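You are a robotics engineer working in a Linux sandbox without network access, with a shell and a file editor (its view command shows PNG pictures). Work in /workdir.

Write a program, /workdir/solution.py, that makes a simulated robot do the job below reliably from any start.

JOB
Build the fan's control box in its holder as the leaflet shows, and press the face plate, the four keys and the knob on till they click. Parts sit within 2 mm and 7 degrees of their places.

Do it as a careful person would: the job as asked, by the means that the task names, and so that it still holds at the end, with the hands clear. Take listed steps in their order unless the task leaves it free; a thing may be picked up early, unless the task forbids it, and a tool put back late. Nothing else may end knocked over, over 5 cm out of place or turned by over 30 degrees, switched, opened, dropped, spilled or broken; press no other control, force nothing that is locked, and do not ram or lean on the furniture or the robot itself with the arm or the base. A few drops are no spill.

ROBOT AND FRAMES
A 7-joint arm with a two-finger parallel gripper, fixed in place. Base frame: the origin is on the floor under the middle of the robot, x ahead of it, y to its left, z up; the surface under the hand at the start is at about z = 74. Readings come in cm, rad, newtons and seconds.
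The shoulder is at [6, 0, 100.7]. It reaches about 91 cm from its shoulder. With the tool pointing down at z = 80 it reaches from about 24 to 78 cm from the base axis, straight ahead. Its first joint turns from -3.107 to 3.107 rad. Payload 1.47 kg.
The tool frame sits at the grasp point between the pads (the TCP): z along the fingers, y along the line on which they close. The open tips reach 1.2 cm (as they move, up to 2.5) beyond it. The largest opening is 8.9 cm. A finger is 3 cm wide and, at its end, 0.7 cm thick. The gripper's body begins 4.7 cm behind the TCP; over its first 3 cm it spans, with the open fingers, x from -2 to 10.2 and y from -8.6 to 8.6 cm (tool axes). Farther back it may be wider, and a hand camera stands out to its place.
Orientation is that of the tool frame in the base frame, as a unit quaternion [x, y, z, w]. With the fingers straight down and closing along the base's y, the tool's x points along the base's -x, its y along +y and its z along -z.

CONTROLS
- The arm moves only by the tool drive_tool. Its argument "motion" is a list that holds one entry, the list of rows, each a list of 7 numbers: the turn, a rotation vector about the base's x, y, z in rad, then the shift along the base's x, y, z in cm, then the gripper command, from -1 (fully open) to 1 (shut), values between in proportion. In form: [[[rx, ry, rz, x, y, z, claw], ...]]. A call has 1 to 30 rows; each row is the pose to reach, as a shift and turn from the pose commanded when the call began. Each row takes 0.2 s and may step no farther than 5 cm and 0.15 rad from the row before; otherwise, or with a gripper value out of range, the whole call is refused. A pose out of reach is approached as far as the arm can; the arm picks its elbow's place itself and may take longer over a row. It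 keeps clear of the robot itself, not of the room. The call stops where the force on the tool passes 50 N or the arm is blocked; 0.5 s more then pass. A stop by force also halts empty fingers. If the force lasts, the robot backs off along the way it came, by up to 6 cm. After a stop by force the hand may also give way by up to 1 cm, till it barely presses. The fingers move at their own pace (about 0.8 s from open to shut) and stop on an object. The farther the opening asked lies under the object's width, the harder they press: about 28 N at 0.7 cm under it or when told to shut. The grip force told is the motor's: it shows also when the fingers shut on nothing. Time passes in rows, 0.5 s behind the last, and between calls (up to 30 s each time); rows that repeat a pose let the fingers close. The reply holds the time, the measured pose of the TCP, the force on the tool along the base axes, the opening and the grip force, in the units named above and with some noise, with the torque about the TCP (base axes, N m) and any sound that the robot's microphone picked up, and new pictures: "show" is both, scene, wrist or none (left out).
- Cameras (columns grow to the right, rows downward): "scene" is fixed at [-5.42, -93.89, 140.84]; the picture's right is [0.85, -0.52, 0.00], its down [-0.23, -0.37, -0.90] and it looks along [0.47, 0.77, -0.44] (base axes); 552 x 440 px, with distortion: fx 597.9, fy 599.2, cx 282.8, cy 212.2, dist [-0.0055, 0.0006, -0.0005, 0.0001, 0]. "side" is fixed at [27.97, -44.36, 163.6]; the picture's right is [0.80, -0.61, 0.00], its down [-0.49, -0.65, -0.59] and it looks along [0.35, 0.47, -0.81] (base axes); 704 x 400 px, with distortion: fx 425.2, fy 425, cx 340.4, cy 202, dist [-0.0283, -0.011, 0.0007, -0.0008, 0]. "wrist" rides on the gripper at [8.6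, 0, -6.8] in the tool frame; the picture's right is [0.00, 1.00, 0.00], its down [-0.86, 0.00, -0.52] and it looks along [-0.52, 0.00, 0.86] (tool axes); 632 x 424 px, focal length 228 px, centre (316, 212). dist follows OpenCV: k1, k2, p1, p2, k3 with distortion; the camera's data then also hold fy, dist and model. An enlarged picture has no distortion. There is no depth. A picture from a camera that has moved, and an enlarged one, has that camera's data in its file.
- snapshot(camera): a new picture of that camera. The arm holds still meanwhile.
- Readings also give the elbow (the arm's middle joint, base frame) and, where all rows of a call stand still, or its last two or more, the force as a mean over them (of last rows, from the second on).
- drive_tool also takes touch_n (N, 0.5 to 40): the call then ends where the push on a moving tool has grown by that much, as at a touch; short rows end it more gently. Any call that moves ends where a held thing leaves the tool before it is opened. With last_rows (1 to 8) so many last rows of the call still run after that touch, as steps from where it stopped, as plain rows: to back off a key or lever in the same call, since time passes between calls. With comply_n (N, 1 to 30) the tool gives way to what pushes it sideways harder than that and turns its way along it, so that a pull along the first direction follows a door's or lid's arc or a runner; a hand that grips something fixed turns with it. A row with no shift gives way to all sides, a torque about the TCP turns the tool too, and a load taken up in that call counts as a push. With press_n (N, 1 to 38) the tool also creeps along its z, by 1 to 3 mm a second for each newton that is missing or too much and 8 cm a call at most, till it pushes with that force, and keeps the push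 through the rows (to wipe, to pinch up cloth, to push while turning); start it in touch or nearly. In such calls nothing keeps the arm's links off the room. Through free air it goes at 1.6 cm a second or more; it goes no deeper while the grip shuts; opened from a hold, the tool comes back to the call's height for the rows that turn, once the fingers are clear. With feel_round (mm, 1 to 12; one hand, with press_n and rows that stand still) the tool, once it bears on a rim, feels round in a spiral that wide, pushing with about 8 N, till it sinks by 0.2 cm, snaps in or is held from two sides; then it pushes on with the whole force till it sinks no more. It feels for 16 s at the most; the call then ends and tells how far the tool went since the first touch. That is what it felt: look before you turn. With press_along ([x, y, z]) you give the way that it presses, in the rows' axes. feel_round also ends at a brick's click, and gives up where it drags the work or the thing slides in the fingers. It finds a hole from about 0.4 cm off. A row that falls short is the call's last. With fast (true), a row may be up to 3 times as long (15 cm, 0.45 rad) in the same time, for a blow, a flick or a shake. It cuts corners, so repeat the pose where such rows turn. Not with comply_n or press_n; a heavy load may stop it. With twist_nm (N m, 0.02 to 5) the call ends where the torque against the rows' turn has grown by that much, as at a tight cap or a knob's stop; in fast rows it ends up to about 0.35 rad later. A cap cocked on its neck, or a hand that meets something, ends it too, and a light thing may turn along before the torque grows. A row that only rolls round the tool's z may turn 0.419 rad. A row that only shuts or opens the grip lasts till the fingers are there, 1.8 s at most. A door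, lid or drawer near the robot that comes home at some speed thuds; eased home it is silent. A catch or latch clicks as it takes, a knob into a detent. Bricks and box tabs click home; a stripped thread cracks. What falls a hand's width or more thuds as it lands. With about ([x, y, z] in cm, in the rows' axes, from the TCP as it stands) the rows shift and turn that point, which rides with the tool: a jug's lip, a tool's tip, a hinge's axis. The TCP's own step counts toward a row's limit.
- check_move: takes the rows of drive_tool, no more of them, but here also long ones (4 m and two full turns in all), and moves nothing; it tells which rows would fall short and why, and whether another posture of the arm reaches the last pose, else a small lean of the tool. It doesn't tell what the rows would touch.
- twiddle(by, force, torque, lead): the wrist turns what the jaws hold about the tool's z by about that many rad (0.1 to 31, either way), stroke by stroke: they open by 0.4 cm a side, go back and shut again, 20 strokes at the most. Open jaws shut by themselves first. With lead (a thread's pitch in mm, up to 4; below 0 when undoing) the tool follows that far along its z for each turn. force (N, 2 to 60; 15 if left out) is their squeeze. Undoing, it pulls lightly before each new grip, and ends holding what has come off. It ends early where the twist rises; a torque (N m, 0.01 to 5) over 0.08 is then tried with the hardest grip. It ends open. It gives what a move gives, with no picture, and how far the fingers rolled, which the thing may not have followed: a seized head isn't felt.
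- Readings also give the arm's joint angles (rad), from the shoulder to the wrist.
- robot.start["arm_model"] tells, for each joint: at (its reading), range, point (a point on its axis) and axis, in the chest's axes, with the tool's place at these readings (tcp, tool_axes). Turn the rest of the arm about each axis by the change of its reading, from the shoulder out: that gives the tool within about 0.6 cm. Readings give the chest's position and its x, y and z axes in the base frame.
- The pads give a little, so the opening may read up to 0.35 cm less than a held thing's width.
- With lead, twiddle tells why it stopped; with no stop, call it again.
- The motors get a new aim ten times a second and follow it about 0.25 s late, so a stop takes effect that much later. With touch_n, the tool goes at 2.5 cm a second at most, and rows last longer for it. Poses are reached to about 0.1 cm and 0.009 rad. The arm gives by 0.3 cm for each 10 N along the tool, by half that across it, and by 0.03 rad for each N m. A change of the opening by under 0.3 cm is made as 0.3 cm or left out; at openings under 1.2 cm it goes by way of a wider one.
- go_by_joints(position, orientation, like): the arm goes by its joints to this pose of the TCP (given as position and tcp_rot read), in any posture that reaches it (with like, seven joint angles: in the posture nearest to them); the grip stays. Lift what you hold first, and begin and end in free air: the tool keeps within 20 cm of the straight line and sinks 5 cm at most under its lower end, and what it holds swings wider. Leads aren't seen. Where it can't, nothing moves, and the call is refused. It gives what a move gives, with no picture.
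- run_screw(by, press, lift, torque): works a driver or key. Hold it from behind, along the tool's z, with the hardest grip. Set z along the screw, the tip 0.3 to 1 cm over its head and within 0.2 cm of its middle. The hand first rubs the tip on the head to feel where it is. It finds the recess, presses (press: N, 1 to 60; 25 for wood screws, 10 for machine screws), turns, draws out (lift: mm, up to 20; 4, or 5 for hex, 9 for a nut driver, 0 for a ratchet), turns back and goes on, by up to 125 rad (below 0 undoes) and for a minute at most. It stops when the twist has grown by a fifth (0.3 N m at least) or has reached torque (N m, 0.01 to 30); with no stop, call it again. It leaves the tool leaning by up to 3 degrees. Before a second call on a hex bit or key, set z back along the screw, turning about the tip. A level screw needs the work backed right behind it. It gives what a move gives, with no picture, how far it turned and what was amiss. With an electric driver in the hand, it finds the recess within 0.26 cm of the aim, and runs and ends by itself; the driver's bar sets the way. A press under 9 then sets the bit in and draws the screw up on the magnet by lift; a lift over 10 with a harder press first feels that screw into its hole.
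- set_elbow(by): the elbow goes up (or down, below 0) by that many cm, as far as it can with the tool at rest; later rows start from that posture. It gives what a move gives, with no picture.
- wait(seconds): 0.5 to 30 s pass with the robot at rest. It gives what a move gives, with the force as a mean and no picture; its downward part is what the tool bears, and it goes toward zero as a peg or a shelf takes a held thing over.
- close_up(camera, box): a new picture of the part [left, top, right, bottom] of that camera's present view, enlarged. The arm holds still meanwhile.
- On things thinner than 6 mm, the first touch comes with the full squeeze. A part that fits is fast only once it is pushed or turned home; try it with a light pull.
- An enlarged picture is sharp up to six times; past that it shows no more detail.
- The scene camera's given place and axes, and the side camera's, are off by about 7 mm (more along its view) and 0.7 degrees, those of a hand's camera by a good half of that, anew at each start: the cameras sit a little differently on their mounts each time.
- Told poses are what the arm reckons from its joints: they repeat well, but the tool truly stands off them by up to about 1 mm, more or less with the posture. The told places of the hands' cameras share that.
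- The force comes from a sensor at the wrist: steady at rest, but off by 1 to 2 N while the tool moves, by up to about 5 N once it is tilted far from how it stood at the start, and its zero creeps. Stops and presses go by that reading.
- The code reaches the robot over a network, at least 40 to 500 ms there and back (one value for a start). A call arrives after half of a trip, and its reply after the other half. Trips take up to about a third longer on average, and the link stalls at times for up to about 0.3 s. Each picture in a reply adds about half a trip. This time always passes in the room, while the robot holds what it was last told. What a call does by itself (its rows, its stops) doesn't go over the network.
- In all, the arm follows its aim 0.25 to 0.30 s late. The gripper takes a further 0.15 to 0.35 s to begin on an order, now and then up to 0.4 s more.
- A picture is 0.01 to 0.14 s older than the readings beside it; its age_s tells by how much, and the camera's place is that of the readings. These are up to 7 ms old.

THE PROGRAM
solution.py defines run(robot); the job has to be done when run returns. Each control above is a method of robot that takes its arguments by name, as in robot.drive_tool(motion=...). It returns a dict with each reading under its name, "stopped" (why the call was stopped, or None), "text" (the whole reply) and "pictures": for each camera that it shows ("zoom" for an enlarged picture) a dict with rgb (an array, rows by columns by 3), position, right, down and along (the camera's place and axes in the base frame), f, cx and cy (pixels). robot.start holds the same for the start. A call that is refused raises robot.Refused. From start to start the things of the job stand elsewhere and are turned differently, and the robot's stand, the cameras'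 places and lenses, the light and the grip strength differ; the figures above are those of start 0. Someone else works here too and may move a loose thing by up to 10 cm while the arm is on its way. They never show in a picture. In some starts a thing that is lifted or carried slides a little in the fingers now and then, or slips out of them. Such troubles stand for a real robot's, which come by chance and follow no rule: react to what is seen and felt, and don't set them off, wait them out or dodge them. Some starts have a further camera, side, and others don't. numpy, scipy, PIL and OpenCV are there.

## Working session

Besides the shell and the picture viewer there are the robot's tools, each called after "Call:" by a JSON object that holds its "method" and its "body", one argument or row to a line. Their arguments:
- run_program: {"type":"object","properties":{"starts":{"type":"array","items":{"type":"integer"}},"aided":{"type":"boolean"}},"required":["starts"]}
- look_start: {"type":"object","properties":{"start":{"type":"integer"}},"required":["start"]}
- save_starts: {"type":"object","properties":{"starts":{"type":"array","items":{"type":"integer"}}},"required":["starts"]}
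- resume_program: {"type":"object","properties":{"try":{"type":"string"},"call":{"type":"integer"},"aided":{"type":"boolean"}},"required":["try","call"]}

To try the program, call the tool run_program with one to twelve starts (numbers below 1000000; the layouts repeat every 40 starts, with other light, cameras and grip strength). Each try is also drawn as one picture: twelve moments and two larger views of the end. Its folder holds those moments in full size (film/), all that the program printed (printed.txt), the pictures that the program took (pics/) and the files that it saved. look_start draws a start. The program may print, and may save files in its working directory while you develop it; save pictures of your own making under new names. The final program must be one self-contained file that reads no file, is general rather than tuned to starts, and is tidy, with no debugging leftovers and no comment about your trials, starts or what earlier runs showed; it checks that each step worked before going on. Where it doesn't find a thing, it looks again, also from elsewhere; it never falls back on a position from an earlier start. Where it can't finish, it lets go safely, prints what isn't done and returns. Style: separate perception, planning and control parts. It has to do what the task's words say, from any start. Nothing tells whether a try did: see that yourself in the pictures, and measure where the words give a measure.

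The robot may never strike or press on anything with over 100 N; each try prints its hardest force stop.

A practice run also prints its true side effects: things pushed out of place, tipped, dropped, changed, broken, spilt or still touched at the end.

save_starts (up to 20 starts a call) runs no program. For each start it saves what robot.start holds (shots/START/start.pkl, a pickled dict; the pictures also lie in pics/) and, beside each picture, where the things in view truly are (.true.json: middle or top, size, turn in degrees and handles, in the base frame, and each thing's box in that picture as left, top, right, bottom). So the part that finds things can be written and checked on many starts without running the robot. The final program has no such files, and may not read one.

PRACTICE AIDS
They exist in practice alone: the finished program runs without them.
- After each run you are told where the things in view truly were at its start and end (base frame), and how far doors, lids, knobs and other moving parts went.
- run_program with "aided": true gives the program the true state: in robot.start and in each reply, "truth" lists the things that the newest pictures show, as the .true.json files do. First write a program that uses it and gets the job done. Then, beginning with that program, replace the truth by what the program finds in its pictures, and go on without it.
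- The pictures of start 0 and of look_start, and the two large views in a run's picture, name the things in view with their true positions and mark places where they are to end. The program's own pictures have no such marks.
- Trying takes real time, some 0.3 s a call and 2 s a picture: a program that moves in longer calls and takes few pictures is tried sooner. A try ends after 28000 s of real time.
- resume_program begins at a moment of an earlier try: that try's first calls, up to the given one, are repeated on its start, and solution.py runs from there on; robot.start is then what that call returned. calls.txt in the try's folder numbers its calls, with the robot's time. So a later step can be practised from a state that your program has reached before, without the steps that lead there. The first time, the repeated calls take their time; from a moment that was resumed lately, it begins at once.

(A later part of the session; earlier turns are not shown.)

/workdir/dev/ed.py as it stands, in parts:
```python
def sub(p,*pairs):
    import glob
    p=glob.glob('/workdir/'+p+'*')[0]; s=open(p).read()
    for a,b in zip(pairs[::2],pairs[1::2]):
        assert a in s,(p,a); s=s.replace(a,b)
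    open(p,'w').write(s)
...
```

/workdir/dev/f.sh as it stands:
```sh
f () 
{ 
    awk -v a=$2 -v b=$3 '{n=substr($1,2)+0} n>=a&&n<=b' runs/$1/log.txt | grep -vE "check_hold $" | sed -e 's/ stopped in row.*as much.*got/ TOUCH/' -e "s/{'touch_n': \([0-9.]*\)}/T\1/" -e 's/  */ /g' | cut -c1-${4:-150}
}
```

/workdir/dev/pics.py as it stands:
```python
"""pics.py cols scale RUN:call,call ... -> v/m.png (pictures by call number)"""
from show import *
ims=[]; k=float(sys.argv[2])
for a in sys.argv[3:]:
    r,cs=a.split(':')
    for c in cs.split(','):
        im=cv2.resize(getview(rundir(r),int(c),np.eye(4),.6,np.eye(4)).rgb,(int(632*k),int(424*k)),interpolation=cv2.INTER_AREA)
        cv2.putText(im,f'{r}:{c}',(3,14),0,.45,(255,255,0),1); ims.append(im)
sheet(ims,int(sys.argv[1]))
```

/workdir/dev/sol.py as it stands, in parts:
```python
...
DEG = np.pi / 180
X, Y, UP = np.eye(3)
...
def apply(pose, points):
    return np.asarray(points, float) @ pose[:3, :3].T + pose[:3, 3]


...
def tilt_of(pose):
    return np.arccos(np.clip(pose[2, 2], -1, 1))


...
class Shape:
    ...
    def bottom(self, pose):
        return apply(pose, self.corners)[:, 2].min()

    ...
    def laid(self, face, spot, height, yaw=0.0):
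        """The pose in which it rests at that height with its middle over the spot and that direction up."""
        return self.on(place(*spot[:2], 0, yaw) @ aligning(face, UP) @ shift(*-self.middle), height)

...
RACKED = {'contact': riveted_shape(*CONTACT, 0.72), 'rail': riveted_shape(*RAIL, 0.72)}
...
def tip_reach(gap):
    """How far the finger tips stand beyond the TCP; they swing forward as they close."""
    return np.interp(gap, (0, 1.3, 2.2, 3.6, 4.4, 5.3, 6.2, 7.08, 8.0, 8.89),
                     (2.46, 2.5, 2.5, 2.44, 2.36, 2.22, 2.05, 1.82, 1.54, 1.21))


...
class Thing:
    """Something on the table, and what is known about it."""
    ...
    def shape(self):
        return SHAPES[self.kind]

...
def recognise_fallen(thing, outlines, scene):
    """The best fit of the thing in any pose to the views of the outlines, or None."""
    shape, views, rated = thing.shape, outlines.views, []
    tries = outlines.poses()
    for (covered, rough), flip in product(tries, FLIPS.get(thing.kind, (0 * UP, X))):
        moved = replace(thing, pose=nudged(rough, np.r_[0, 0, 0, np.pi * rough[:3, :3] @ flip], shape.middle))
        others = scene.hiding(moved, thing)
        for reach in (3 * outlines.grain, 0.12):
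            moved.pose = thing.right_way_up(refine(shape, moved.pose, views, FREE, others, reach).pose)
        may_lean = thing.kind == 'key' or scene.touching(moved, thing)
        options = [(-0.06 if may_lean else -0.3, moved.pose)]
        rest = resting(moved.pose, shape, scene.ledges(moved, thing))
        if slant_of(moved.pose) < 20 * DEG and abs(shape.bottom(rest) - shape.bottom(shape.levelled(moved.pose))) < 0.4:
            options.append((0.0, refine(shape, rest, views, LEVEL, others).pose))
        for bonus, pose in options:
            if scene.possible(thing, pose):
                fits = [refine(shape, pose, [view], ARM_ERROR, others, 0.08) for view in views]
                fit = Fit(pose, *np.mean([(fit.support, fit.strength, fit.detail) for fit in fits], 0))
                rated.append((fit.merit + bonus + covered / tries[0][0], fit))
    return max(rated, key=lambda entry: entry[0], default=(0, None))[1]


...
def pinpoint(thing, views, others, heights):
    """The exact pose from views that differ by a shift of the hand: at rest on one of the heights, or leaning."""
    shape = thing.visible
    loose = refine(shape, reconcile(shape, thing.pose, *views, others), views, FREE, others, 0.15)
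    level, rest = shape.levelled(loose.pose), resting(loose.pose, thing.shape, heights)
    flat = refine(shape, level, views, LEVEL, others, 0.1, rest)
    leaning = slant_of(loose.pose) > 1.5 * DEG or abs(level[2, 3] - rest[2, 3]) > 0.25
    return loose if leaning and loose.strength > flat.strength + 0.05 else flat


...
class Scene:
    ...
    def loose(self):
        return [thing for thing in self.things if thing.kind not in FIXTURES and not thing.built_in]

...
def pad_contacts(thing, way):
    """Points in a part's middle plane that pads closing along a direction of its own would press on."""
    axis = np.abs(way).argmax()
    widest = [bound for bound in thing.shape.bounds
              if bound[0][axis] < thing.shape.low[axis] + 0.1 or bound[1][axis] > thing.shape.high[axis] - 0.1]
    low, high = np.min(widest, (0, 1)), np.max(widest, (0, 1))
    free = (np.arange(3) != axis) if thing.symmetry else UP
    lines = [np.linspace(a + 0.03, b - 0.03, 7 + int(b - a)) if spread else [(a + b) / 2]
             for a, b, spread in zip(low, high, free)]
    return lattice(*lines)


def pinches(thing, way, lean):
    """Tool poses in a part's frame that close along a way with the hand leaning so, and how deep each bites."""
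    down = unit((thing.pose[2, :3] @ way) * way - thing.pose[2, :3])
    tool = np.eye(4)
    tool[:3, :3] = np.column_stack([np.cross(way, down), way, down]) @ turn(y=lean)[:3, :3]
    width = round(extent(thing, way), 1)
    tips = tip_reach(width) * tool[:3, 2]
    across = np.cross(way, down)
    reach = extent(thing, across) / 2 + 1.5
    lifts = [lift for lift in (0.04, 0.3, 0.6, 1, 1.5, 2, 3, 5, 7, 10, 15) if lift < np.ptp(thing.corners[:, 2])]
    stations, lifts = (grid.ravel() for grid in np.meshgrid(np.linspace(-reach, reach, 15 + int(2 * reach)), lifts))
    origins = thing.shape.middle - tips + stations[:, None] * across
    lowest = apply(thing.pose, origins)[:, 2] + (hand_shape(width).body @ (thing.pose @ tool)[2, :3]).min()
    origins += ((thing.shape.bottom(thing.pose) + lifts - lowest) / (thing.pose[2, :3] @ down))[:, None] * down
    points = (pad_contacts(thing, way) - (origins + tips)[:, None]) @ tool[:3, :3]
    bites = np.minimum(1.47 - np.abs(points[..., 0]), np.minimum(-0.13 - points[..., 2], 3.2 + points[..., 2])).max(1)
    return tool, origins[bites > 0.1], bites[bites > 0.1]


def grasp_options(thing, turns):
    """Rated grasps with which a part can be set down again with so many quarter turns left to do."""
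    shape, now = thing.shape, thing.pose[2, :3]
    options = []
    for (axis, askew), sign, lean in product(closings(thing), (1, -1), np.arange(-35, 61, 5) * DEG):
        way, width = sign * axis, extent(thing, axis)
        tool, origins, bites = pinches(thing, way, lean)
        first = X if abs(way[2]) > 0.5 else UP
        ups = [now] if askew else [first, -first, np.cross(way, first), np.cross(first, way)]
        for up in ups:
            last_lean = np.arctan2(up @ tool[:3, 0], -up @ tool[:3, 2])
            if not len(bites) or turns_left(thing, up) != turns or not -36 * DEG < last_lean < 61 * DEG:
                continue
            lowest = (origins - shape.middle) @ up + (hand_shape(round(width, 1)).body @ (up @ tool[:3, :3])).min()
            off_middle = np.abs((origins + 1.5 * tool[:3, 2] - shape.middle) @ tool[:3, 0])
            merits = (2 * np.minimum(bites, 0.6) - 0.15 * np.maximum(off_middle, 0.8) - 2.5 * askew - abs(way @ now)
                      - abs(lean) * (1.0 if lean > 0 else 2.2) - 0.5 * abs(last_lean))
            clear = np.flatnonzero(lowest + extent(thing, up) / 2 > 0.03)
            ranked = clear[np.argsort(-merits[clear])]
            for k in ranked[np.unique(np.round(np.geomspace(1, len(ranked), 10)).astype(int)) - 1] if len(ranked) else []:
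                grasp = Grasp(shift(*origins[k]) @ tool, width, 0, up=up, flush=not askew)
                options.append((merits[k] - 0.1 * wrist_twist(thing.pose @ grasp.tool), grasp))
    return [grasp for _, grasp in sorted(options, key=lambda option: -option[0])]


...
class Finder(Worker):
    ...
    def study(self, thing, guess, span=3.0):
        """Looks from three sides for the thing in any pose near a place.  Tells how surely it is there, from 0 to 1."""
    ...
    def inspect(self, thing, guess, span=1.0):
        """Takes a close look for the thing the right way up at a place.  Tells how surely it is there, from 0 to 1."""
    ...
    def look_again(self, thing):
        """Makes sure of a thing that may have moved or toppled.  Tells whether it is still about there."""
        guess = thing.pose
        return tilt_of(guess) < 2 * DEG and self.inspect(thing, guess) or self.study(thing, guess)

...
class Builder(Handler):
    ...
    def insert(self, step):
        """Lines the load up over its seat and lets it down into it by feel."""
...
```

```bash
cd /workdir; . dev/f.sh; f 029_start12 446 457 190; f 029_start12 519 540 190; echo; f 029_start12 612 636 190;  f 029_start12 660 683 190; f 029_start12 706 730 190
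```

```text
[446] fit#682 fallen contact c[47.1 18.4 74.5] up[ 1. 0. -0.] s0.82 true[ 0.1 -0.1 0.1] tilt 90
[446] = study 0.8160172631388575
[446] = look_again 0.8160172631388575
[446] rearrange contact orange contact x-4.2
[446] pick contact grasp(2.328,0.000,3.433|180.00 t0.0,30.0) w0.5 o1.9 up[0. 0. 1.] True
[447] drive 1 [45.92, 11.58, 84.93] F [-0.2, -0.2, -0.6] gap 1.89 
[447] look_over contact (48.31,16.47,76.84| up[-0.87 -0. 0.5 ] z[ 0.46 -0.73 0.5 ])
[449] fit#683 look_over contact v[449] (46.52,19.43,74.51| up[ 1. 0. -0.] z[ 0.55 -0.83 -0. ]) s0.60/0.60
[451] drive 12 T5 [48.27, 16.47, 78.33] F [0.5, 1.6, 0.0] gap 1.89 
[452] fit#684 pinpoint contact v[449, 452] (46.53,19.54,74.19| up[ 0.99 0. -0.13] z[ 0.53 -0.84 -0.13]) s0.83/0.83
[452] fit#685 pinpoint contact v[449, 452] (46.56,19.54,74.54| up[1. 0. 0.] z[ 0.53 -0.85 0. ]) s0.58/0.66
[452] = look_over True
[452] lower_round contact grasp(2.328,0.000,3.433|180.00 t0.0,30.0) w0.5 o1.9 up[0. 0. 1.] True
[454] drive 9 T3 [48.59, 16.46, 77.45] F [0.3, 1.9, 0.3] gap 1.89 TOUCH
[454] = lower_round False
[455] drive 1 [48.59, 16.45, 77.46] F [0.3, 2.0, 0.5] gap 1.89 
[456] ! pick Setback the contact is not where it was
[456] ! rearrange Setback the contact is not where it was
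[457] drive 1 [48.55, 16.46, 80.48] F [0.6, 1.7, -0.1] gap 0.59 
[519] fit#976 fallen contact c[47.1 18.4 74.5] up[ 1. 0. -0.] s0.80 true[ 0.1 -0.1 0.1] tilt 90
[519] = study 0.8015934006879322
[519] = find True
[519] rearrange contact orange contact x-4.2
[519] pick contact grasp(2.435,0.000,3.317|180.00 t0.0,35.0) w0.5 o1.9 up[0. 0. 1.] True
[520] drive 1 [45.98, 11.78, 84.85] F [-0.1, 0.0, -0.6] gap 1.92 
[520] look_over contact (48.23,16.53,76.94| up[-0.82 -0. 0.57] z[ 0.42 -0.7 0.57])
[522] fit#977 look_over contact v[522] (46.48,19.47,74.51| up[ 1. 0. -0.] z[ 0.55 -0.83 -0. ]) s0.64/0.61
[524] drive 12 T5 [48.18, 16.54, 78.43] F [0.4, 1.5, -0.2] gap 1.92 
[525] fit#978 pinpoint contact v[522, 525] (46.55,19.45,74.18| up[ 1. 0.04 -0.02] z[ 0.51 -0.86 -0.02]) s0.90/0.95
[525] fit#979 pinpoint contact v[522, 525] (46.58,19.46,74.54| up[1. 0. 0.] z[ 0.52 -0.86 0. ]) s0.71/0.75
[525] = look_over True
[525] lower_round contact grasp(2.435,0.000,3.317|180.00 t0.0,35.0) w0.5 o1.9 up[0. 0. 1.] True
[526] drive 3 [48.41, 16.68, 78.42] [0.445, 0.763, 0.219, -0.415] F [0.3, 1.6, -0.3] gap 1.92 
[527] drive 7 T3 [48.33, 16.65, 77.14] F [0.4, 1.5, -0.2] gap 1.92 
[528] drive 14 T2 [48.35, 16.65, 76.82] F [0.4, 1.5, 0.2] gap 1.92 TOUCH
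[529] drive 3 [48.35, 16.65, 76.82] [0.447, 0.761, 0.215, -0.418] F [0.5, 1.6, 0.0] gap 1.92 
[529] = lower_round True
[530] drive 1 [48.32, 16.59, 76.82] F [0.5, 1.6, -0.3] gap 0.53 
[531] fit#980 pick contact v[531] (0.283,0.023,-4.269|-179.99 t-0.0,34.9) s0.82/0.81
[532] set_down 
[534] drive 16 T5 [47.04, 20.93, 79.26] F [-0.5, 0.0, -0.6] gap 0.47 
[535] TRUTH copper speed contact off(tool) [ 0.37 0.03 -0.42] yaw -90.0 tilt 1
[535] fit#981 follow_slide contact v[535] (0.260,-0.008,-4.223|180.00 t-0.0,35.0) s0.89/0.89
[536] drive 3 [47.09, 21.04, 79.26] [0.673, 0.675, -0.215, 0.214] F [-0.8, 0.1, -0.4] gap 0.47 
[537] drive 26 T2 [47.1, 20.99, 77.26] F [-0.8, 0.1, -0.5] gap 0.47 TOUCH
[538] drive 1 [47.1, 20.98, 77.26] F [-0.7, 0.0, -0.7] gap 1.67 
[539] look_again contact
[539] inspect contact (47.116,18.311,73.946|89.91)

[612] fit#1204 fallen rail c[69.1 -8.2 74.1] up[ 0. 1. -0.] s0.78 true[ 0. -0.1 0.1] tilt 90
[612] = study 0.7783322592814486
[612] = find True
[612] rearrange rail yellow rail x-3.0
[612] pick rail grasp(4.31,2.81,1.15| up[0. 1. 0.] z[0.5 0.87 0. ]) w2.3 o3.7 up[1. 0. 0.] True
[613] drive 1 [63.81, -13.73, 86.92] F [0.0, -0.1, -0.7] gap 3.69 
[613] look_over rail (67.578,-4.176,76.921|-69.45 t-28.1,-10.5)
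[615] fit#1205 look_over rail v[615] (68.06,-8.73,74.12| up[ 0. 1. -0.] z[ 0.94 0.35 -0. ]) s0.77/0.77
[617] drive 13 T5 [67.54, -4.16, 77.85] F [-0.2, -0.3, -0.3] gap 3.69 
[618] fit#1206 pinpoint rail v[615, 618] (68.00,-8.55,74.30| up[0. 1. 0.01] z[0.94 0.35 0.01]) s0.72/0.73
[618] fit#1207 pinpoint rail v[615, 618] (68.06,-8.70,74.18| up[-0. 1. -0.] z[ 0.94 0.35 -0. ]) s0.58/0.71
[618] = look_over True
[618] lower_round rail grasp(4.31,2.81,1.15| up[0. 1. 0.] z[0.5 0.87 0. ]) w2.3 o3.7 up[1. 0. 0.] True
[619] drive 3 [67.62, -4.19, 77.84] [0.551, 0.793, -0.147, 0.213] F [-0.2, -0.4, -0.2] gap 3.69 
[620] drive 4 T3 [67.66, -4.33, 77.46] F [-0.2, -0.3, -0.3] gap 3.69 
[621] drive 13 T2 [67.69, -4.22, 76.91] F [-0.4, -0.3, 0.2] gap 3.69 TOUCH
[622] drive 3 [67.67, -4.33, 77.02] [0.555, 0.791, -0.148, 0.212] F [-0.1, -0.3, -0.4] gap 3.69 
[622] = lower_round True
[623] drive 1 [67.68, -4.31, 77.02] F [-0.1, -0.1, -0.2] gap 2.29 
[624] fit#1208 pick rail v[624] (2.37,-1.12,-4.57| up[0.49 0.87 0. ] z[-0. 1. 0.]) s0.76/0.75
[625] set_down 
[627] drive 2 [65.61, -8.7, 91.14] F [0.8, -1.3, -0.8] gap 2.29 
[628] drive 15 T5 [65.56, -8.77, 84.64] F [1.0, -1.1, -0.5] gap 2.29 
[629] TRUTH brass contact rail off(tool) [-0.04 -0. -0.04] yaw -83.0 tilt 89
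[629] fit#1209 follow_slide rail v[629] (2.37,-1.09,-4.51| up[0.5 0.87 0. ] z[-0. 1. 0.]) s0.80/0.80
[630] drive 3 [65.61, -8.67, 84.65] [0.865, -0.001, 0.502, 0.0] F [0.9, -0.9, -0.6] gap 2.29 
[631] drive 26 T2 [65.6, -8.67, 82.71] F [1.0, -1.4, 0.8] gap 2.29 TOUCH
[632] drive 1 [65.57, -8.76, 82.72] F [0.9, -1.0, -0.2] gap 3.47 
[633] look_again rail
[633] study rail (68.43,-7.54,78.34| up[ 1. -0. 0.] z[-0. -1. 0.])
[633] unwind
[635] UNWOUND [-0.122, -0.251, -0.021, 2.208, -0.007, 1.189, 0.009]
[660] fit#1445 fallen rail c[63.4 -8.4 74.8] up[-0.14 0.98 0.16] s0.78 true[ 0.1 -0.1 -0. ] tilt 90
[660] = study 0.7841243910112702
[660] = find True
[660] rearrange rail yellow rail x-3.0
[660] pick rail grasp(-2.94,2.01,1.15| up[0. 1. 0.] z[-0.85 0.52 0. ]) w2.3 o3.7 up[-1. -0. -0.] True
[661] drive 1 [58.95, -13.51, 86.75] F [0.0, -0.3, 0.0] gap 3.72 
[661] look_over rail (60.82,-8.06,77.23| up[-0.76 0.16 0.63] z[-0.77 0.08 0.63])
[663] fit#1446 look_over rail v[663] (63.45,-7.39,74.66| up[-0.14 0.98 0.16] z[ 0.03 -0.99 0.16]) s0.82/0.82
[665] drive 11 T5 [60.89, -7.65, 79.58] F [0.3, -1.0, -0.1] gap 3.72 
[666] fit#1447 pinpoint rail v[663, 666] (63.52,-7.39,74.44| up[-0.11 0.99 0.11] z[ 0.02 -0.99 0.11]) s0.85/0.86
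[666] fit#1448 pinpoint rail v[663, 666] (63.55,-7.38,74.52| up[-0. 1. 0.] z[ 0.02 -1. 0. ]) s0.58/0.54
[666] = look_over True
[666] lower_round rail grasp(-2.94,2.01,1.15| up[0. 1. 0.] z[-0.85 0.52 0. ]) w2.3 o3.7 up[-1. -0. -0.] True
[667] drive 3 [60.8, -8.07, 79.62] [0.896, 0.035, 0.44, 0.044] F [0.5, -1.0, -0.1] gap 3.72 
[668] drive 10 T3 [60.82, -8.18, 77.35] F [0.5, -0.9, 0.1] gap 3.72 
[669] drive 13 T2 [60.77, -8.32, 76.99] F [0.6, -1.0, 0.4] gap 3.72 TOUCH
[670] drive 3 [60.77, -8.32, 77.0] [0.897, 0.031, 0.439, 0.046] F [0.5, -1.1, 0.1] gap 3.72 
[670] = lower_round True
[671] drive 1 [60.77, -8.32, 77.0] F [0.5, -1.2, 0.0] gap 2.33 
[672] fit#1449 pick rail v[672] (0.24,-1.18,-3.68| up[-0.85 0.52 -0. ] z[-0. 1. -0.]) s0.89/0.89
[673] set_down 
[675] drive 1 [65.39, -10.54, 89.88] F [0.3, 0.4, -0.5] gap 2.33 
[676] drive 16 T5 [65.4, -10.47, 83.34] F [0.2, 0.3, -0.4] gap 2.33 
[677] TRUTH brass contact rail off(tool) [ 0.38 0.05 -0.08] yaw 86.0 tilt 90
[677] fit#1450 follow_slide rail v[677] (0.21,-1.12,-3.77| up[-0.84 0.54 -0. ] z[-0. 1. -0.]) s0.89/0.89
[677] SLIDE rail [0.04 0.06 0.09] 0.8
[678] drive 3 [65.37, -10.49, 83.42] [-0.678, 0.68, 0.199, 0.197] F [0.5, 0.4, -0.6] gap 2.33 
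[679] drive 26 T2 [65.43, -10.55, 81.53] F [0.6, 0.4, 0.6] gap 2.33 TOUCH
[680] drive 1 [65.43, -10.55, 81.53] F [0.5, 0.3, 0.3] gap 3.47 
[681] look_again rail
[681] study rail (66.54,-8.35,78.34| up[1. 0. 0.] z[1. 0. 0.])
[706] fit#1597 fallen rail c[ 65.8 -15. 74.1] up[0. 1. 0.] s0.71 true[-0. -0.1 0.1] tilt 90
[706] = study 0.7058574118592768
[706] = find True
[706] rearrange rail yellow rail x-3.0
[706] pick rail grasp(4.31,2.81,1.15| up[0. 1. 0.] z[0.5 0.87 0. ]) w2.3 o3.7 up[1. 0. 0.] True
[707] drive 1 [60.69, -19.6, 86.83] F [-0.2, -0.3, -0.4] gap 3.69 
[707] look_over rail (63.527,-11.366,76.938|-58.03 t-25.4,-15.9)
[709] fit#1598 look_over rail v[709] (64.93,-15.80,74.13| up[0. 1. 0.] z[0.85 0.53 0. ]) s0.84/0.84
[711] drive 14 T5 [63.51, -11.39, 77.83] F [-0.5, -0.3, -0.2] gap 3.69 
[712] fit#1599 pinpoint rail v[709, 712] (64.91,-15.74,74.23| up[-0. 1. -0.] z[ 0.85 0.52 -0. ]) s0.82/0.86
[712] fit#1600 pinpoint rail v[709, 712] (64.91,-15.75,74.22| up[ 0. 1. -0.] z[ 0.85 0.53 -0. ]) s0.82/0.86
[712] = look_over True
[712] lower_round rail grasp(4.31,2.81,1.15| up[0. 1. 0.] z[0.5 0.87 0. ]) w2.3 o3.7 up[1. 0. 0.] True
[713] drive 3 [63.69, -11.42, 77.83] [0.472, 0.843, -0.125, 0.225] F [-0.4, -0.4, -0.1] gap 3.69 
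[714] drive 4 T3 [63.54, -11.47, 77.52] F [-0.4, -0.3, -0.2] gap 3.69 
[715] drive 13 T2 [63.61, -11.51, 76.95] F [-0.6, -0.6, 0.9] gap 3.69 TOUCH
[716] drive 3 [63.61, -11.51, 77.05] [0.468, 0.844, -0.128, 0.227] F [-0.6, -0.4, 0.0] gap 3.69 
[716] = lower_round True
[717] drive 1 [63.61, -11.52, 77.05] F [-0.7, -0.5, -0.1] gap 2.29 
[718] fit#1601 pick rail v[718] (2.29,-1.12,-4.60| up[0.5 0.86 0. ] z[-0. 1. 0.]) s0.88/0.88
[719] set_down 
[722] drive 11 T5 [64.16, -15.89, 84.65] F [0.1, -0.9, -0.4] gap 2.29 
[723] TRUTH brass contact rail off(tool) [-0.09 0.02 -0.05] yaw 111.0 tilt 90
[723] fit#1602 follow_slide rail v[723] (2.42,-1.05,-4.63| up[0.5 0.86 0. ] z[-0.01 1. 0. ]) s0.87/0.87
[724] drive 3 [64.08, -16.01, 84.66] [0.838, -0.223, 0.482, 0.127] F [0.0, -0.9, -0.5] gap 2.29 
[725] drive 26 T2 [64.08, -15.92, 82.72] F [0.0, -0.7, 0.4] gap 2.29 TOUCH
[726] drive 1 [64.08, -15.92, 82.72] F [0.1, -0.9, 0.1] gap 3.47 
[727] look_again rail
[727] study rail (67.12,-16.34,78.34| up[-1. -0. -0.] z[ 0.5 0.87 -0. ])
[727] unwind
[729] UNWOUND [-0.253, -0.257, -0.012, 2.213, -0.003, 1.182, 0.003]
```

```bash
cd /workdir; . dev/f.sh; for s in 0 10 12 13; do echo == $s; grep -E "pick rail grasp|fallen rail|rail did not|SLIDE rail|TRUTH brass|push rail" runs/029_start$s/log.txt | cut -c1-140 | awk -v s=$s 's!=12 || substr($1,2)+0>757'; done; python3 dev/show.py 029_start12 684:0 684:1 685:1 682:0
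```

```text
== 0
[712] pick rail grasp(-5.100,0.000,4.052|180.00) w0.4 o1.8
[737]   fit#1366 fallen rail c[ 62.4 -21.3  77.4] up[ 0.21  0.24 -0.95] s0.38 true[-1.1 -1.  -2.4] tilt 71
[743]   fit#1419 fallen rail c[ 61.2 -22.4  75.1] up[0.11 0.88 0.47] s0.74 true[ 0.1  0.1 -0.1] tilt 71
[743] pick rail grasp(5.28,2.17,1.15| up[ 0. -1.  0.] z[0.84 0.54 0.  ]) w2.3 o3.0 up[1. 0. 0.] True
[760]    TRUTH brass contact rail off(tool) [-0.04 -0.04  0.17] yaw 72.0 tilt 89
[770]   fit#1533 fallen rail c[ 51.  -23.9  78.4] up[ 1. -0.  0.] s0.86 true[-0.1 -0.  -0. ] tilt 90
[770] pick rail grasp(1.339,0.000,3.315|180.00 t0.0,35.0) w0.4 o1.8 up[0. 0. 1.] True
[783]    TRUTH brass contact rail off(tool) [-0.09  0.05  0.11] yaw 150.0 tilt 0
[795]   fit#1645 fallen rail c[ 48.3 -22.6  75.1] up[ 0. -0.  1.] s0.81 true[-0. -0. -0.] tilt 0
[795] pick rail grasp(5.100,0.000,4.052|0.00) w0.4 o1.8
[808]    TRUTH brass contact rail off(tool) [-0.   -0.02  0.01] yaw -90.0 tilt 0
[808]    SLIDE rail [-0.01  0.02  0.32] -2.4
[811]    TRUTH brass contact rail off(tool) [ 0.06 -0.04 -0.34] yaw -90.0 tilt 2
== 10
[404] pick rail grasp(-5.100,0.000,4.052|180.00) w0.4 o1.8
[437]   fit#695 fallen rail c[ 69.7 -17.5  75. ] up[ 0. -0.  1.] s0.76 true[-0.   0.   0.1] tilt 0
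[437] pick rail grasp(5.100,0.000,4.052|0.00) w0.4 o1.8
[450]    TRUTH brass contact rail off(tool) [ 0.09 -0.06 -0.07] yaw 90.0 tilt 0
[450]    SLIDE rail [-0.   -0.01  0.29] -2.0
[453]    TRUTH brass contact rail off(tool) [ 0.08  0.05 -0.4 ] yaw 90.0 tilt 2
== 12
[758]   fit#1819 fallen rail c[ 61.8 -15.4  74.1] up[-0. -1. -0.] s0.74 true[ 0.  -0.1  0.1] tilt 90
[764] pick rail grasp(-0.71,-2.34,1.15| up[0. 1. 0.] z[-0. -1.  0.]) w2.3 o3.7 up[ 0. -1.  0.] True
[780]    TRUTH brass contact rail off(tool) [ 0.11 -0.01 -0.09] yaw -150.0 tilt 90
[790]   fit#1996 fallen rail c[ 63.8 -16.4  74.2] up[-0.  1. -0.] s0.83 true[ 0.  -0.1  0. ] tilt 90
[790] pick rail grasp(-4.31,2.81,1.15| up[ 0. -1.  0.] z[-0.5   0.87  0.  ]) w2.3 o3.7 up[-1. -0. -0.] True
[807]    TRUTH brass contact rail off(tool) [-0.03 -0.01 -0.05] yaw -155.0 tilt 90
[819]   fit#2110 fallen rail c[ 63.6 -16.4  78.4] up[ 1. -0.  0.] s0.83 true[ 0.1  0.  -0. ] tilt 90
[819] pick rail grasp(1.339,0.000,3.315|180.00 t0.0,35.0) w0.4 o1.8 up[0. 0. 1.] True
[832]    TRUTH brass contact rail off(tool) [ 0.14  0.06 -0.03] yaw -90.0 tilt 0
[838] pick rail grasp(-5.100,0.000,4.052|180.00) w0.4 o1.8
[852]    TRUTH brass contact rail off(tool) [-0.04  0.08 -0.58] yaw 90.0 tilt 5
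[855]    TRUTH brass contact rail off(tool) [-0.06  0.08 -0.55] yaw 90.0 tilt 5
[855]    SLIDE rail [-0.05  0.   -0.39] 2.9
== 13
[571] pick rail grasp(-5.100,0.000,4.052|180.00) w0.4 o1.8
[596]   fit#1154 fallen rail c[ 58.4 -17.3  75.7] up[ 0.09 -0.04 -1.  ] s0.85 true[ 0.1 -0.  -0.2] tilt 0
[596] pick rail grasp(1.64,0.00,-1.35| up[ 0.91  0.   -0.42] z[ 0.91  0.   -0.42]) w0.4 o1.8 up[1. 0. 0.] True
[610]    SLIDE rail [0.15 0.01 0.3 ] 1.2
[620]   fit#1268 fallen rail c[ 63.8 -16.6  78.3] up[1. 0. 0.] s0.84 true[-5.3 -0.7 -2.8] tilt 0
[620] pick rail grasp(5.08,0.00,1.01| up[-1.  0.  0.] z[1. 0. 0.]) w0.4 o1.8 up[1. 0. 0.] True
[643]   fit#1356 fallen rail c[ 63.6 -16.5  78.4] up[1. 0. 0.] s0.85 true[-5.1 -0.8 -2.9] tilt 0
[643] pick rail grasp(1.338,0.000,3.315|180.00 t0.0,35.0) w0.4 o1.8 up[0. 0. 1.] True
[663] pick rail grasp(-5.100,0.000,4.052|180.00) w0.4 o1.8
[680]    SLIDE rail [ 0.09 -0.02 -0.36] 3.6
[703]   fit#1466 fallen rail c[57.8 16.1 77. ] up[-0.  0. -1.] s0.67 true[  0.7 -33.4  -1.5] tilt 0
[717]   fit#1566 fallen rail c[57.8 16.1 77. ] up[ 0. -0. -1.] s0.67 true[  0.7 -33.4  -1.5] tilt 0
[719] pick rail grasp(6.66,0.00,-0.94| up[-0.5   0.   -0.87] z[ 0.5   0.   -0.87]) w0.4 o1.8 up[1. 0. 0.] True
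[734]    SLIDE rail [ 0.26 -0.03  0.35] 4.3
[746]   fit#1671 fallen rail c[65.2 21.3 78.4] up[1. 0. 0.] s0.92 true[ -6.7 -38.6  -2.9] tilt 0
[746] pick rail grasp(1.339,0.000,3.315|180.00 t0.0,35.0) w0.4 o1.8 up[0. 0. 1.] True
[762]    SLIDE rail [ 0.26 -0.07 -0.07] -0.9
[768] pick rail grasp(-5.100,0.000,4.052|180.00) w0.4 o1.8
[781]    SLIDE rail [-0.02  0.03  0.31] -2.2
```

View /workdir/v/m.png

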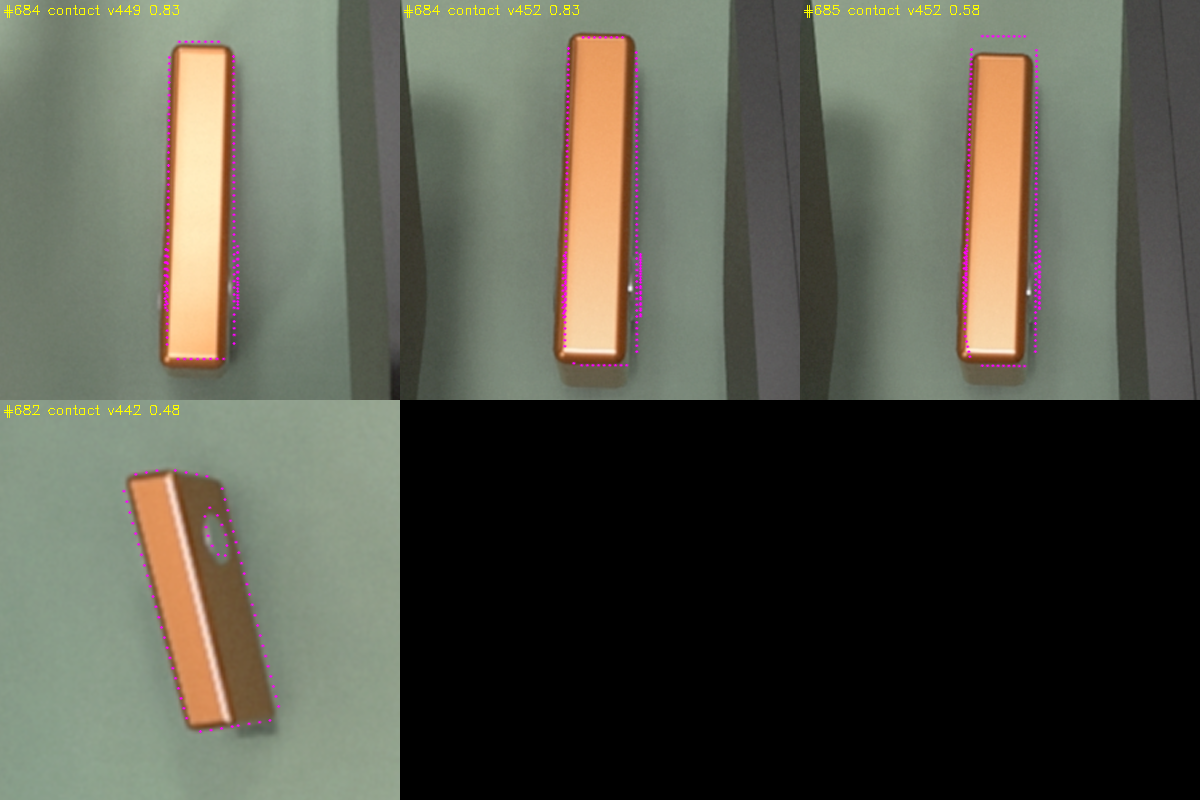

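```bash
cd /workdir; . dev/f.sh; f 029_start13 571 596 150 | grep -vE "drive|= " | tail -12; f 029_start13 677 703 150 | grep -vE "drive 3|= "; python3 dev/pics.py 3 0.75 029_start13:592,594,596,699,701,703
```

```text
[581] fit#1051 pick rail v[581] (-5.034,-0.050,-4.035|-179.89) s0.79/0.79
[582] insert yellow rail x-3.0
[583] STOP time: 1479.5 | position: [58.47, -12.31, 84.54] | tcp_rot: [0.711, -0.703, 0.001, -0.001] | force: [0.2, 1.7, -0.2] | torque: [-0.24, 0.03,
[583] DROPPED 13 [58.47, -12.31, 84.54]
[583] ! insert Slipped dropped on purpose
[590] recheck 
[590] search 
[590] find rail 
[590] study rail (58.589,-17.343,80.505|-89.24 t0.0,-0.2)
[596] fit#1154 fallen rail c[ 58.4 -17.3 75.7] up[ 0.09 -0.04 -1. ] s0.85 true[ 0.1 -0. -0.2] tilt 0
[596] rearrange rail yellow rail x-3.0
[596] pick rail grasp(1.64,0.00,-1.35| up[ 0.91 0. -0.42] z[ 0.91 0. -0.42]) w0.4 o1.8 up[1. 0. 0.] True
[677] fit#1370 follow_slide rail v[677] (-5.048,-0.055,-4.161|179.98 t-0.0,-1.0) s0.73/0.73
[679] drive 10 T5 [57.82, 10.7, 80.58] F [0.5, 1.7, -0.9] gap 0.39 
[680] fit#1371 follow_slide rail v[680] (-5.267,-0.047,-3.705|-179.94 t-0.0,3.4) s0.73/0.73
[680] SLIDE rail [ 0.09 -0.02 -0.36] 3.6
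[680] fit#1372 locate_base case v[680] (56.002,12.780,74.929|-89.98) s0.75/0.75
[683] drive 11 T6 [57.8, 10.74, 79.04] F [0.6, 1.6, 1.2] gap 0.39 
[684] drive 1 [57.83, 10.75, 79.03] F [1.2, 1.7, 2.1] gap 0.97 
[685] in_seat yellow rail x-3.0 rail 0.0
[686] fit#1373 locate_base case v[686] (55.907,12.762,74.929|-90.12) s0.79/0.79
[686] fit#1374 sits_at rail v[686] (57.731,16.038,75.329|89.15) s0.90/0.90
[686] SEAT rail False [0.08 0.32 0. ] 0.9
[688] fit#1375 locate_base case v[688] (55.955,12.764,74.929|-90.05) s0.84/0.83
[688] fit#1376 sits_at rail v[688] (57.836,15.836,75.329|90.42) s0.72/0.72
[688] SEAT rail True [0.12 0.08 0. ] 0.72
[690] fit#1377 locate_base case v[690] (55.928,12.742,74.929|-90.17) s0.72/0.71
[690] fit#1378 sits_at rail v[690] (57.454,16.283,75.330|90.75) s0.64/0.60
[690] SEAT rail False [-0.32 0.56 0. ] 0.64
[691] drive 1 [59.93, 13.67, 86.75] F [0.5, 1.7, -0.6] gap 0.59 
[697] recheck 
[697] search 
[697] find rail 
[697] study rail (57.687,15.737,75.328|89.83)
[703] fit#1466 fallen rail c[57.8 16.1 77. ] up[-0. 0. -1.] s0.67 true[ 0.7 -33.4 -1.5] tilt 0
[703] study rail (66.500,5.000,73.928|95.00)
```

View /workdir/v/m.png

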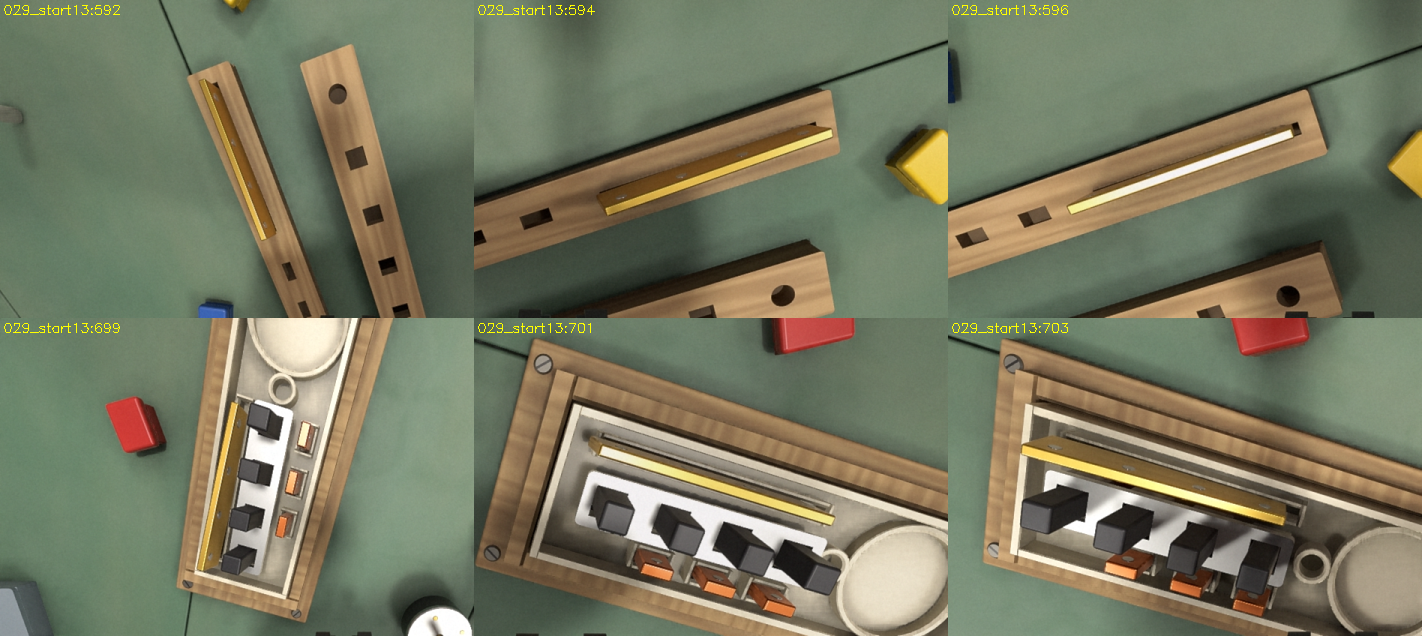

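```bash
cd /workdir; python3 - <<'E'
import sys; sys.path.insert(0,'dev')
from ed import *
sub('src/35_recognising.py', """        for bonus, pose in options:
            if scene""", """        if may_lean and thing.kind in RACKED and moved.pose[2, 2] < -0.7:
            options = [(bonus - 0.15, pose) for bonus, pose in options]     # its rivets would be hidden in a slot
        for bonus, pose in options:
            if scene""",
"""    return loose if leaning and loose.strength > flat.strength + 0.05 else flat""",
"""    sunk = thing.shape.bottom(loose.pose) < min(heights) - 0.15
    return loose if leaning and not sunk and loose.strength > flat.strength + 0.05 else flat""")
sub('src/60_job.py', """        return tilt_of(guess) < 2 * DEG and self.inspect(thing, guess) or self.study(thing, guess)""",
"""        plain = tilt_of(guess) < 2 * DEG and thing.kind not in RACKED     # rivets show only from the side
        return plain and self.inspect(thing, guess) or self.study(thing, guess)""")
E
dev/build.sh; cat > /tmp/l.py <<'E'
import sys,pickle,time; sys.path.insert(0,'dev')
from sol import *
np.set_printoptions(suppress=True,precision=2,linewidth=200)
thing=Thing('rail','yellow'); thing.pose=thing.shape.laid(Y,(55,0),74,0)
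for lean in (25,30,35):
  for way in (UP,-UP):
    tool,origins,bites=pinches(thing,way,lean*DEG)
    pads=origins+tip_reach(2.3)*tool[:3,2]
    print(lean,way,[(round(float(p[0]),1),round(float(b),2)) for p,b in zip(pads,bites)])
for g in grasp_options(thing,1)[:8]: print(apply(g.tool,(0,0,2.5)),g.tool[:3,2],g.up)
E
python3 /tmp/l.py
```

```text
25 [0. 0. 1.] [(-1.2, 0.1), (0.7, 0.11)]
25 [-0. -0. -1.] [(1.2, 0.1), (-0.7, 0.11)]
30 [0. 0. 1.] [(-3.1, 0.1)]
30 [-0. -0. -1.] [(3.1, 0.1)]
35 [0. 0. 1.] []
35 [-0. -0. -1.] []
[3.06 0.64 1.15] [-0.5  -0.87  0.  ] [1. 0. 0.]
[-3.06  0.64  1.15] [ 0.5  -0.87  0.  ] [-1. -0. -0.]
```

```bash
cd /workdir; python3 - <<'E'
import sys; sys.path.insert(0,'dev')
from ed import *
sub('src/40_planning.py', """    lines = [np.linspace(a + 0.03, b - 0.03, 7 + int(b - a)) if spread else [(a + b) / 2]
""", """    lines = [np.linspace(a + 0.03, b - 0.03, 5 + int(3 * (b - a) / thing.shape.size.min())) if spread else [(a + b) / 2]
""",
'''    """Tool poses in a part's frame that close along a way with the hand leaning so, and how deep each bites."""''',
'''    """Tool poses in a part's frame that close along a way with the hand leaning so.

    Gives their common turn and, for each, the TCP, how deep it bites and how far from the part's middle."""''',
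"""    points = (pad_contacts(thing, way) - (origins + tips)[:, None]) @ tool[:3, :3]
    bites = np.minimum(1.47 - np.abs(points[..., 0]), np.minimum(-0.13 - points[..., 2], 3.2 + points[..., 2])).max(1)
    return tool, origins[bites > 0.1], bites[bites > 0.1]
""", """    contacts = pad_contacts(thing, way)
    points = (contacts - (origins + tips)[:, None]) @ tool[:3, :3]
    depths = np.minimum(1.47 - np.abs(points[..., 0]), np.minimum(-0.13 - points[..., 2], 3.2 + points[..., 2]))
    levers = np.where(depths > 0.05, np.linalg.norm(contacts - thing.shape.middle, axis=1), np.inf).min(1)
    good = depths.max(1) > 0.1
    return tool, origins[good], depths.max(1)[good], levers[good]
""",
"tool, origins, bites = pinches(thing, way, lean)", "tool, origins, bites, levers = pinches(thing, way, lean)",
"""            off_middle = np.abs((origins + 1.5 * tool[:3, 2] - shape.middle) @ tool[:3, 0])
            merits = (2 * np.minimum(bites, 0.6) - 0.15 * np.maximum(off_middle, 0.8) - 2.5 * askew - abs(way @ now)
""", """            off_middle = np.abs((origins + 1.5 * tool[:3, 2] - shape.middle) @ tool[:3, 0])
            merits = (2 * np.minimum(bites, 0.6) - 0.15 * levers - 0.05 * off_middle - 2.5 * askew - abs(way @ now)
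""")
E
dev/build.sh; cat > /tmp/l.py <<'E'
import sys,pickle,time; sys.path.insert(0,'dev')
from sol import *
np.set_printoptions(suppress=True,precision=2,linewidth=200)
for kind,face,turns in (('rail',Y,1),('rail',X,0),('contact',Y,1),('contact',X,0),('stem',Y,0),('key',-UP,1),('key',X,0),('plate',UP,0),('plate',-UP,1),('bar',UP,0),('lamp',Y,0),('knob',-UP,1)):
  thing=Thing(kind,'yellow'); thing.pose=thing.shape.laid(face,(55,0),74,0); t0=time.time()
  o=grasp_options(thing,turns); print(kind,face,len(o),round(time.time()-t0,2),*[(apply(g.tool,(0,0,2.5)),g.tool[:3,2]) for g in o[:2]])
E
python3 /tmp/l.py | sed 's/array//g'
```

```text
rail [0. 1. 0.] 12 0.08 (([0.71, 1.23, 1.15]), ([ 0.87, -0.5 ,  0.  ])) (([-0.71,  1.23,  1.15]), ([-0.87, -0.5 ,  0.  ]))
rail [1. 0. 0.] 37 0.61 (([-0.1 ,  0.  ,  0.99]), ([-0.57,  0.  , -0.82])) (([-0.1 ,  0.  ,  1.27]), ([-0.57,  0.  , -0.82]))
contact [0. 1. 0.] 2668 0.42 (([ 0.  , -0.22,  1.15]), ([ 0., -1.,  0.])) (([-0.23, -0.22,  1.15]), ([ 0., -1.,  0.]))
contact [1. 0. 0.] 23 0.25 (([0.74, 0.  , 0.99]), ([-0.57,  0.  , -0.82])) (([0.82, 0.  , 0.99]), ([-0.5 ,  0.  , -0.87]))
stem [0. 1. 0.] 66 0.22 (([0.  , 0.86, 2.85]), ([ 0.  , -0.57,  0.82])) (([0.  , 0.86, 1.16]), ([ 0.  , -0.57, -0.82]))
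key [-0. -0. -1.] 72 0.19 (([ 0.  , -0.15,  0.13]), ([ 0.  , -0.82,  0.57])) (([0.  , 0.15, 0.13]), ([0.  , 0.82, 0.57]))
key [1. 0. 0.] 27 0.22 (([0.34, 0.  , 0.97]), ([-0.57,  0.  , -0.82])) (([0.42, 0.  , 0.97]), ([-0.5 ,  0.  , -0.87]))
plate [0. 0. 1.] 400 0.08 (([ 0.  ,  0.  , -0.33]), ([ 0.,  0., -1.])) (([ 0.  ,  0.  , -0.07]), ([ 0.,  0., -1.]))
plate [-0. -0. -1.] 80 0.06 (([0.91, 0.  , 0.56]), ([0.82, 0.  , 0.57])) (([0.91, 0.  , 0.3 ]), ([0.82, 0.  , 0.57]))
bar [0. 0. 1.] 258 0.06 (([0.  , 0.  , 0.04]), ([ 0.,  0., -1.])) (([-0.47,  0.  ,  0.04]), ([ 0.,  0., -1.]))
lamp [0. 1. 0.] 11 0.06 (([0.  , 0.89, 1.05]), ([ 0.  , -0.57, -0.82])) (([0.  , 0.96, 1.05]), ([ 0.  , -0.5 , -0.87]))
knob [-0. -0. -1.] 264 0.28 (([ 0.64, -0.  ,  0.09]), ([ 0.87, -0.  ,  0.5 ])) (([ 0.62, -0.17,  0.09]), ([ 0.84, -0.22,  0.5 ]))
```

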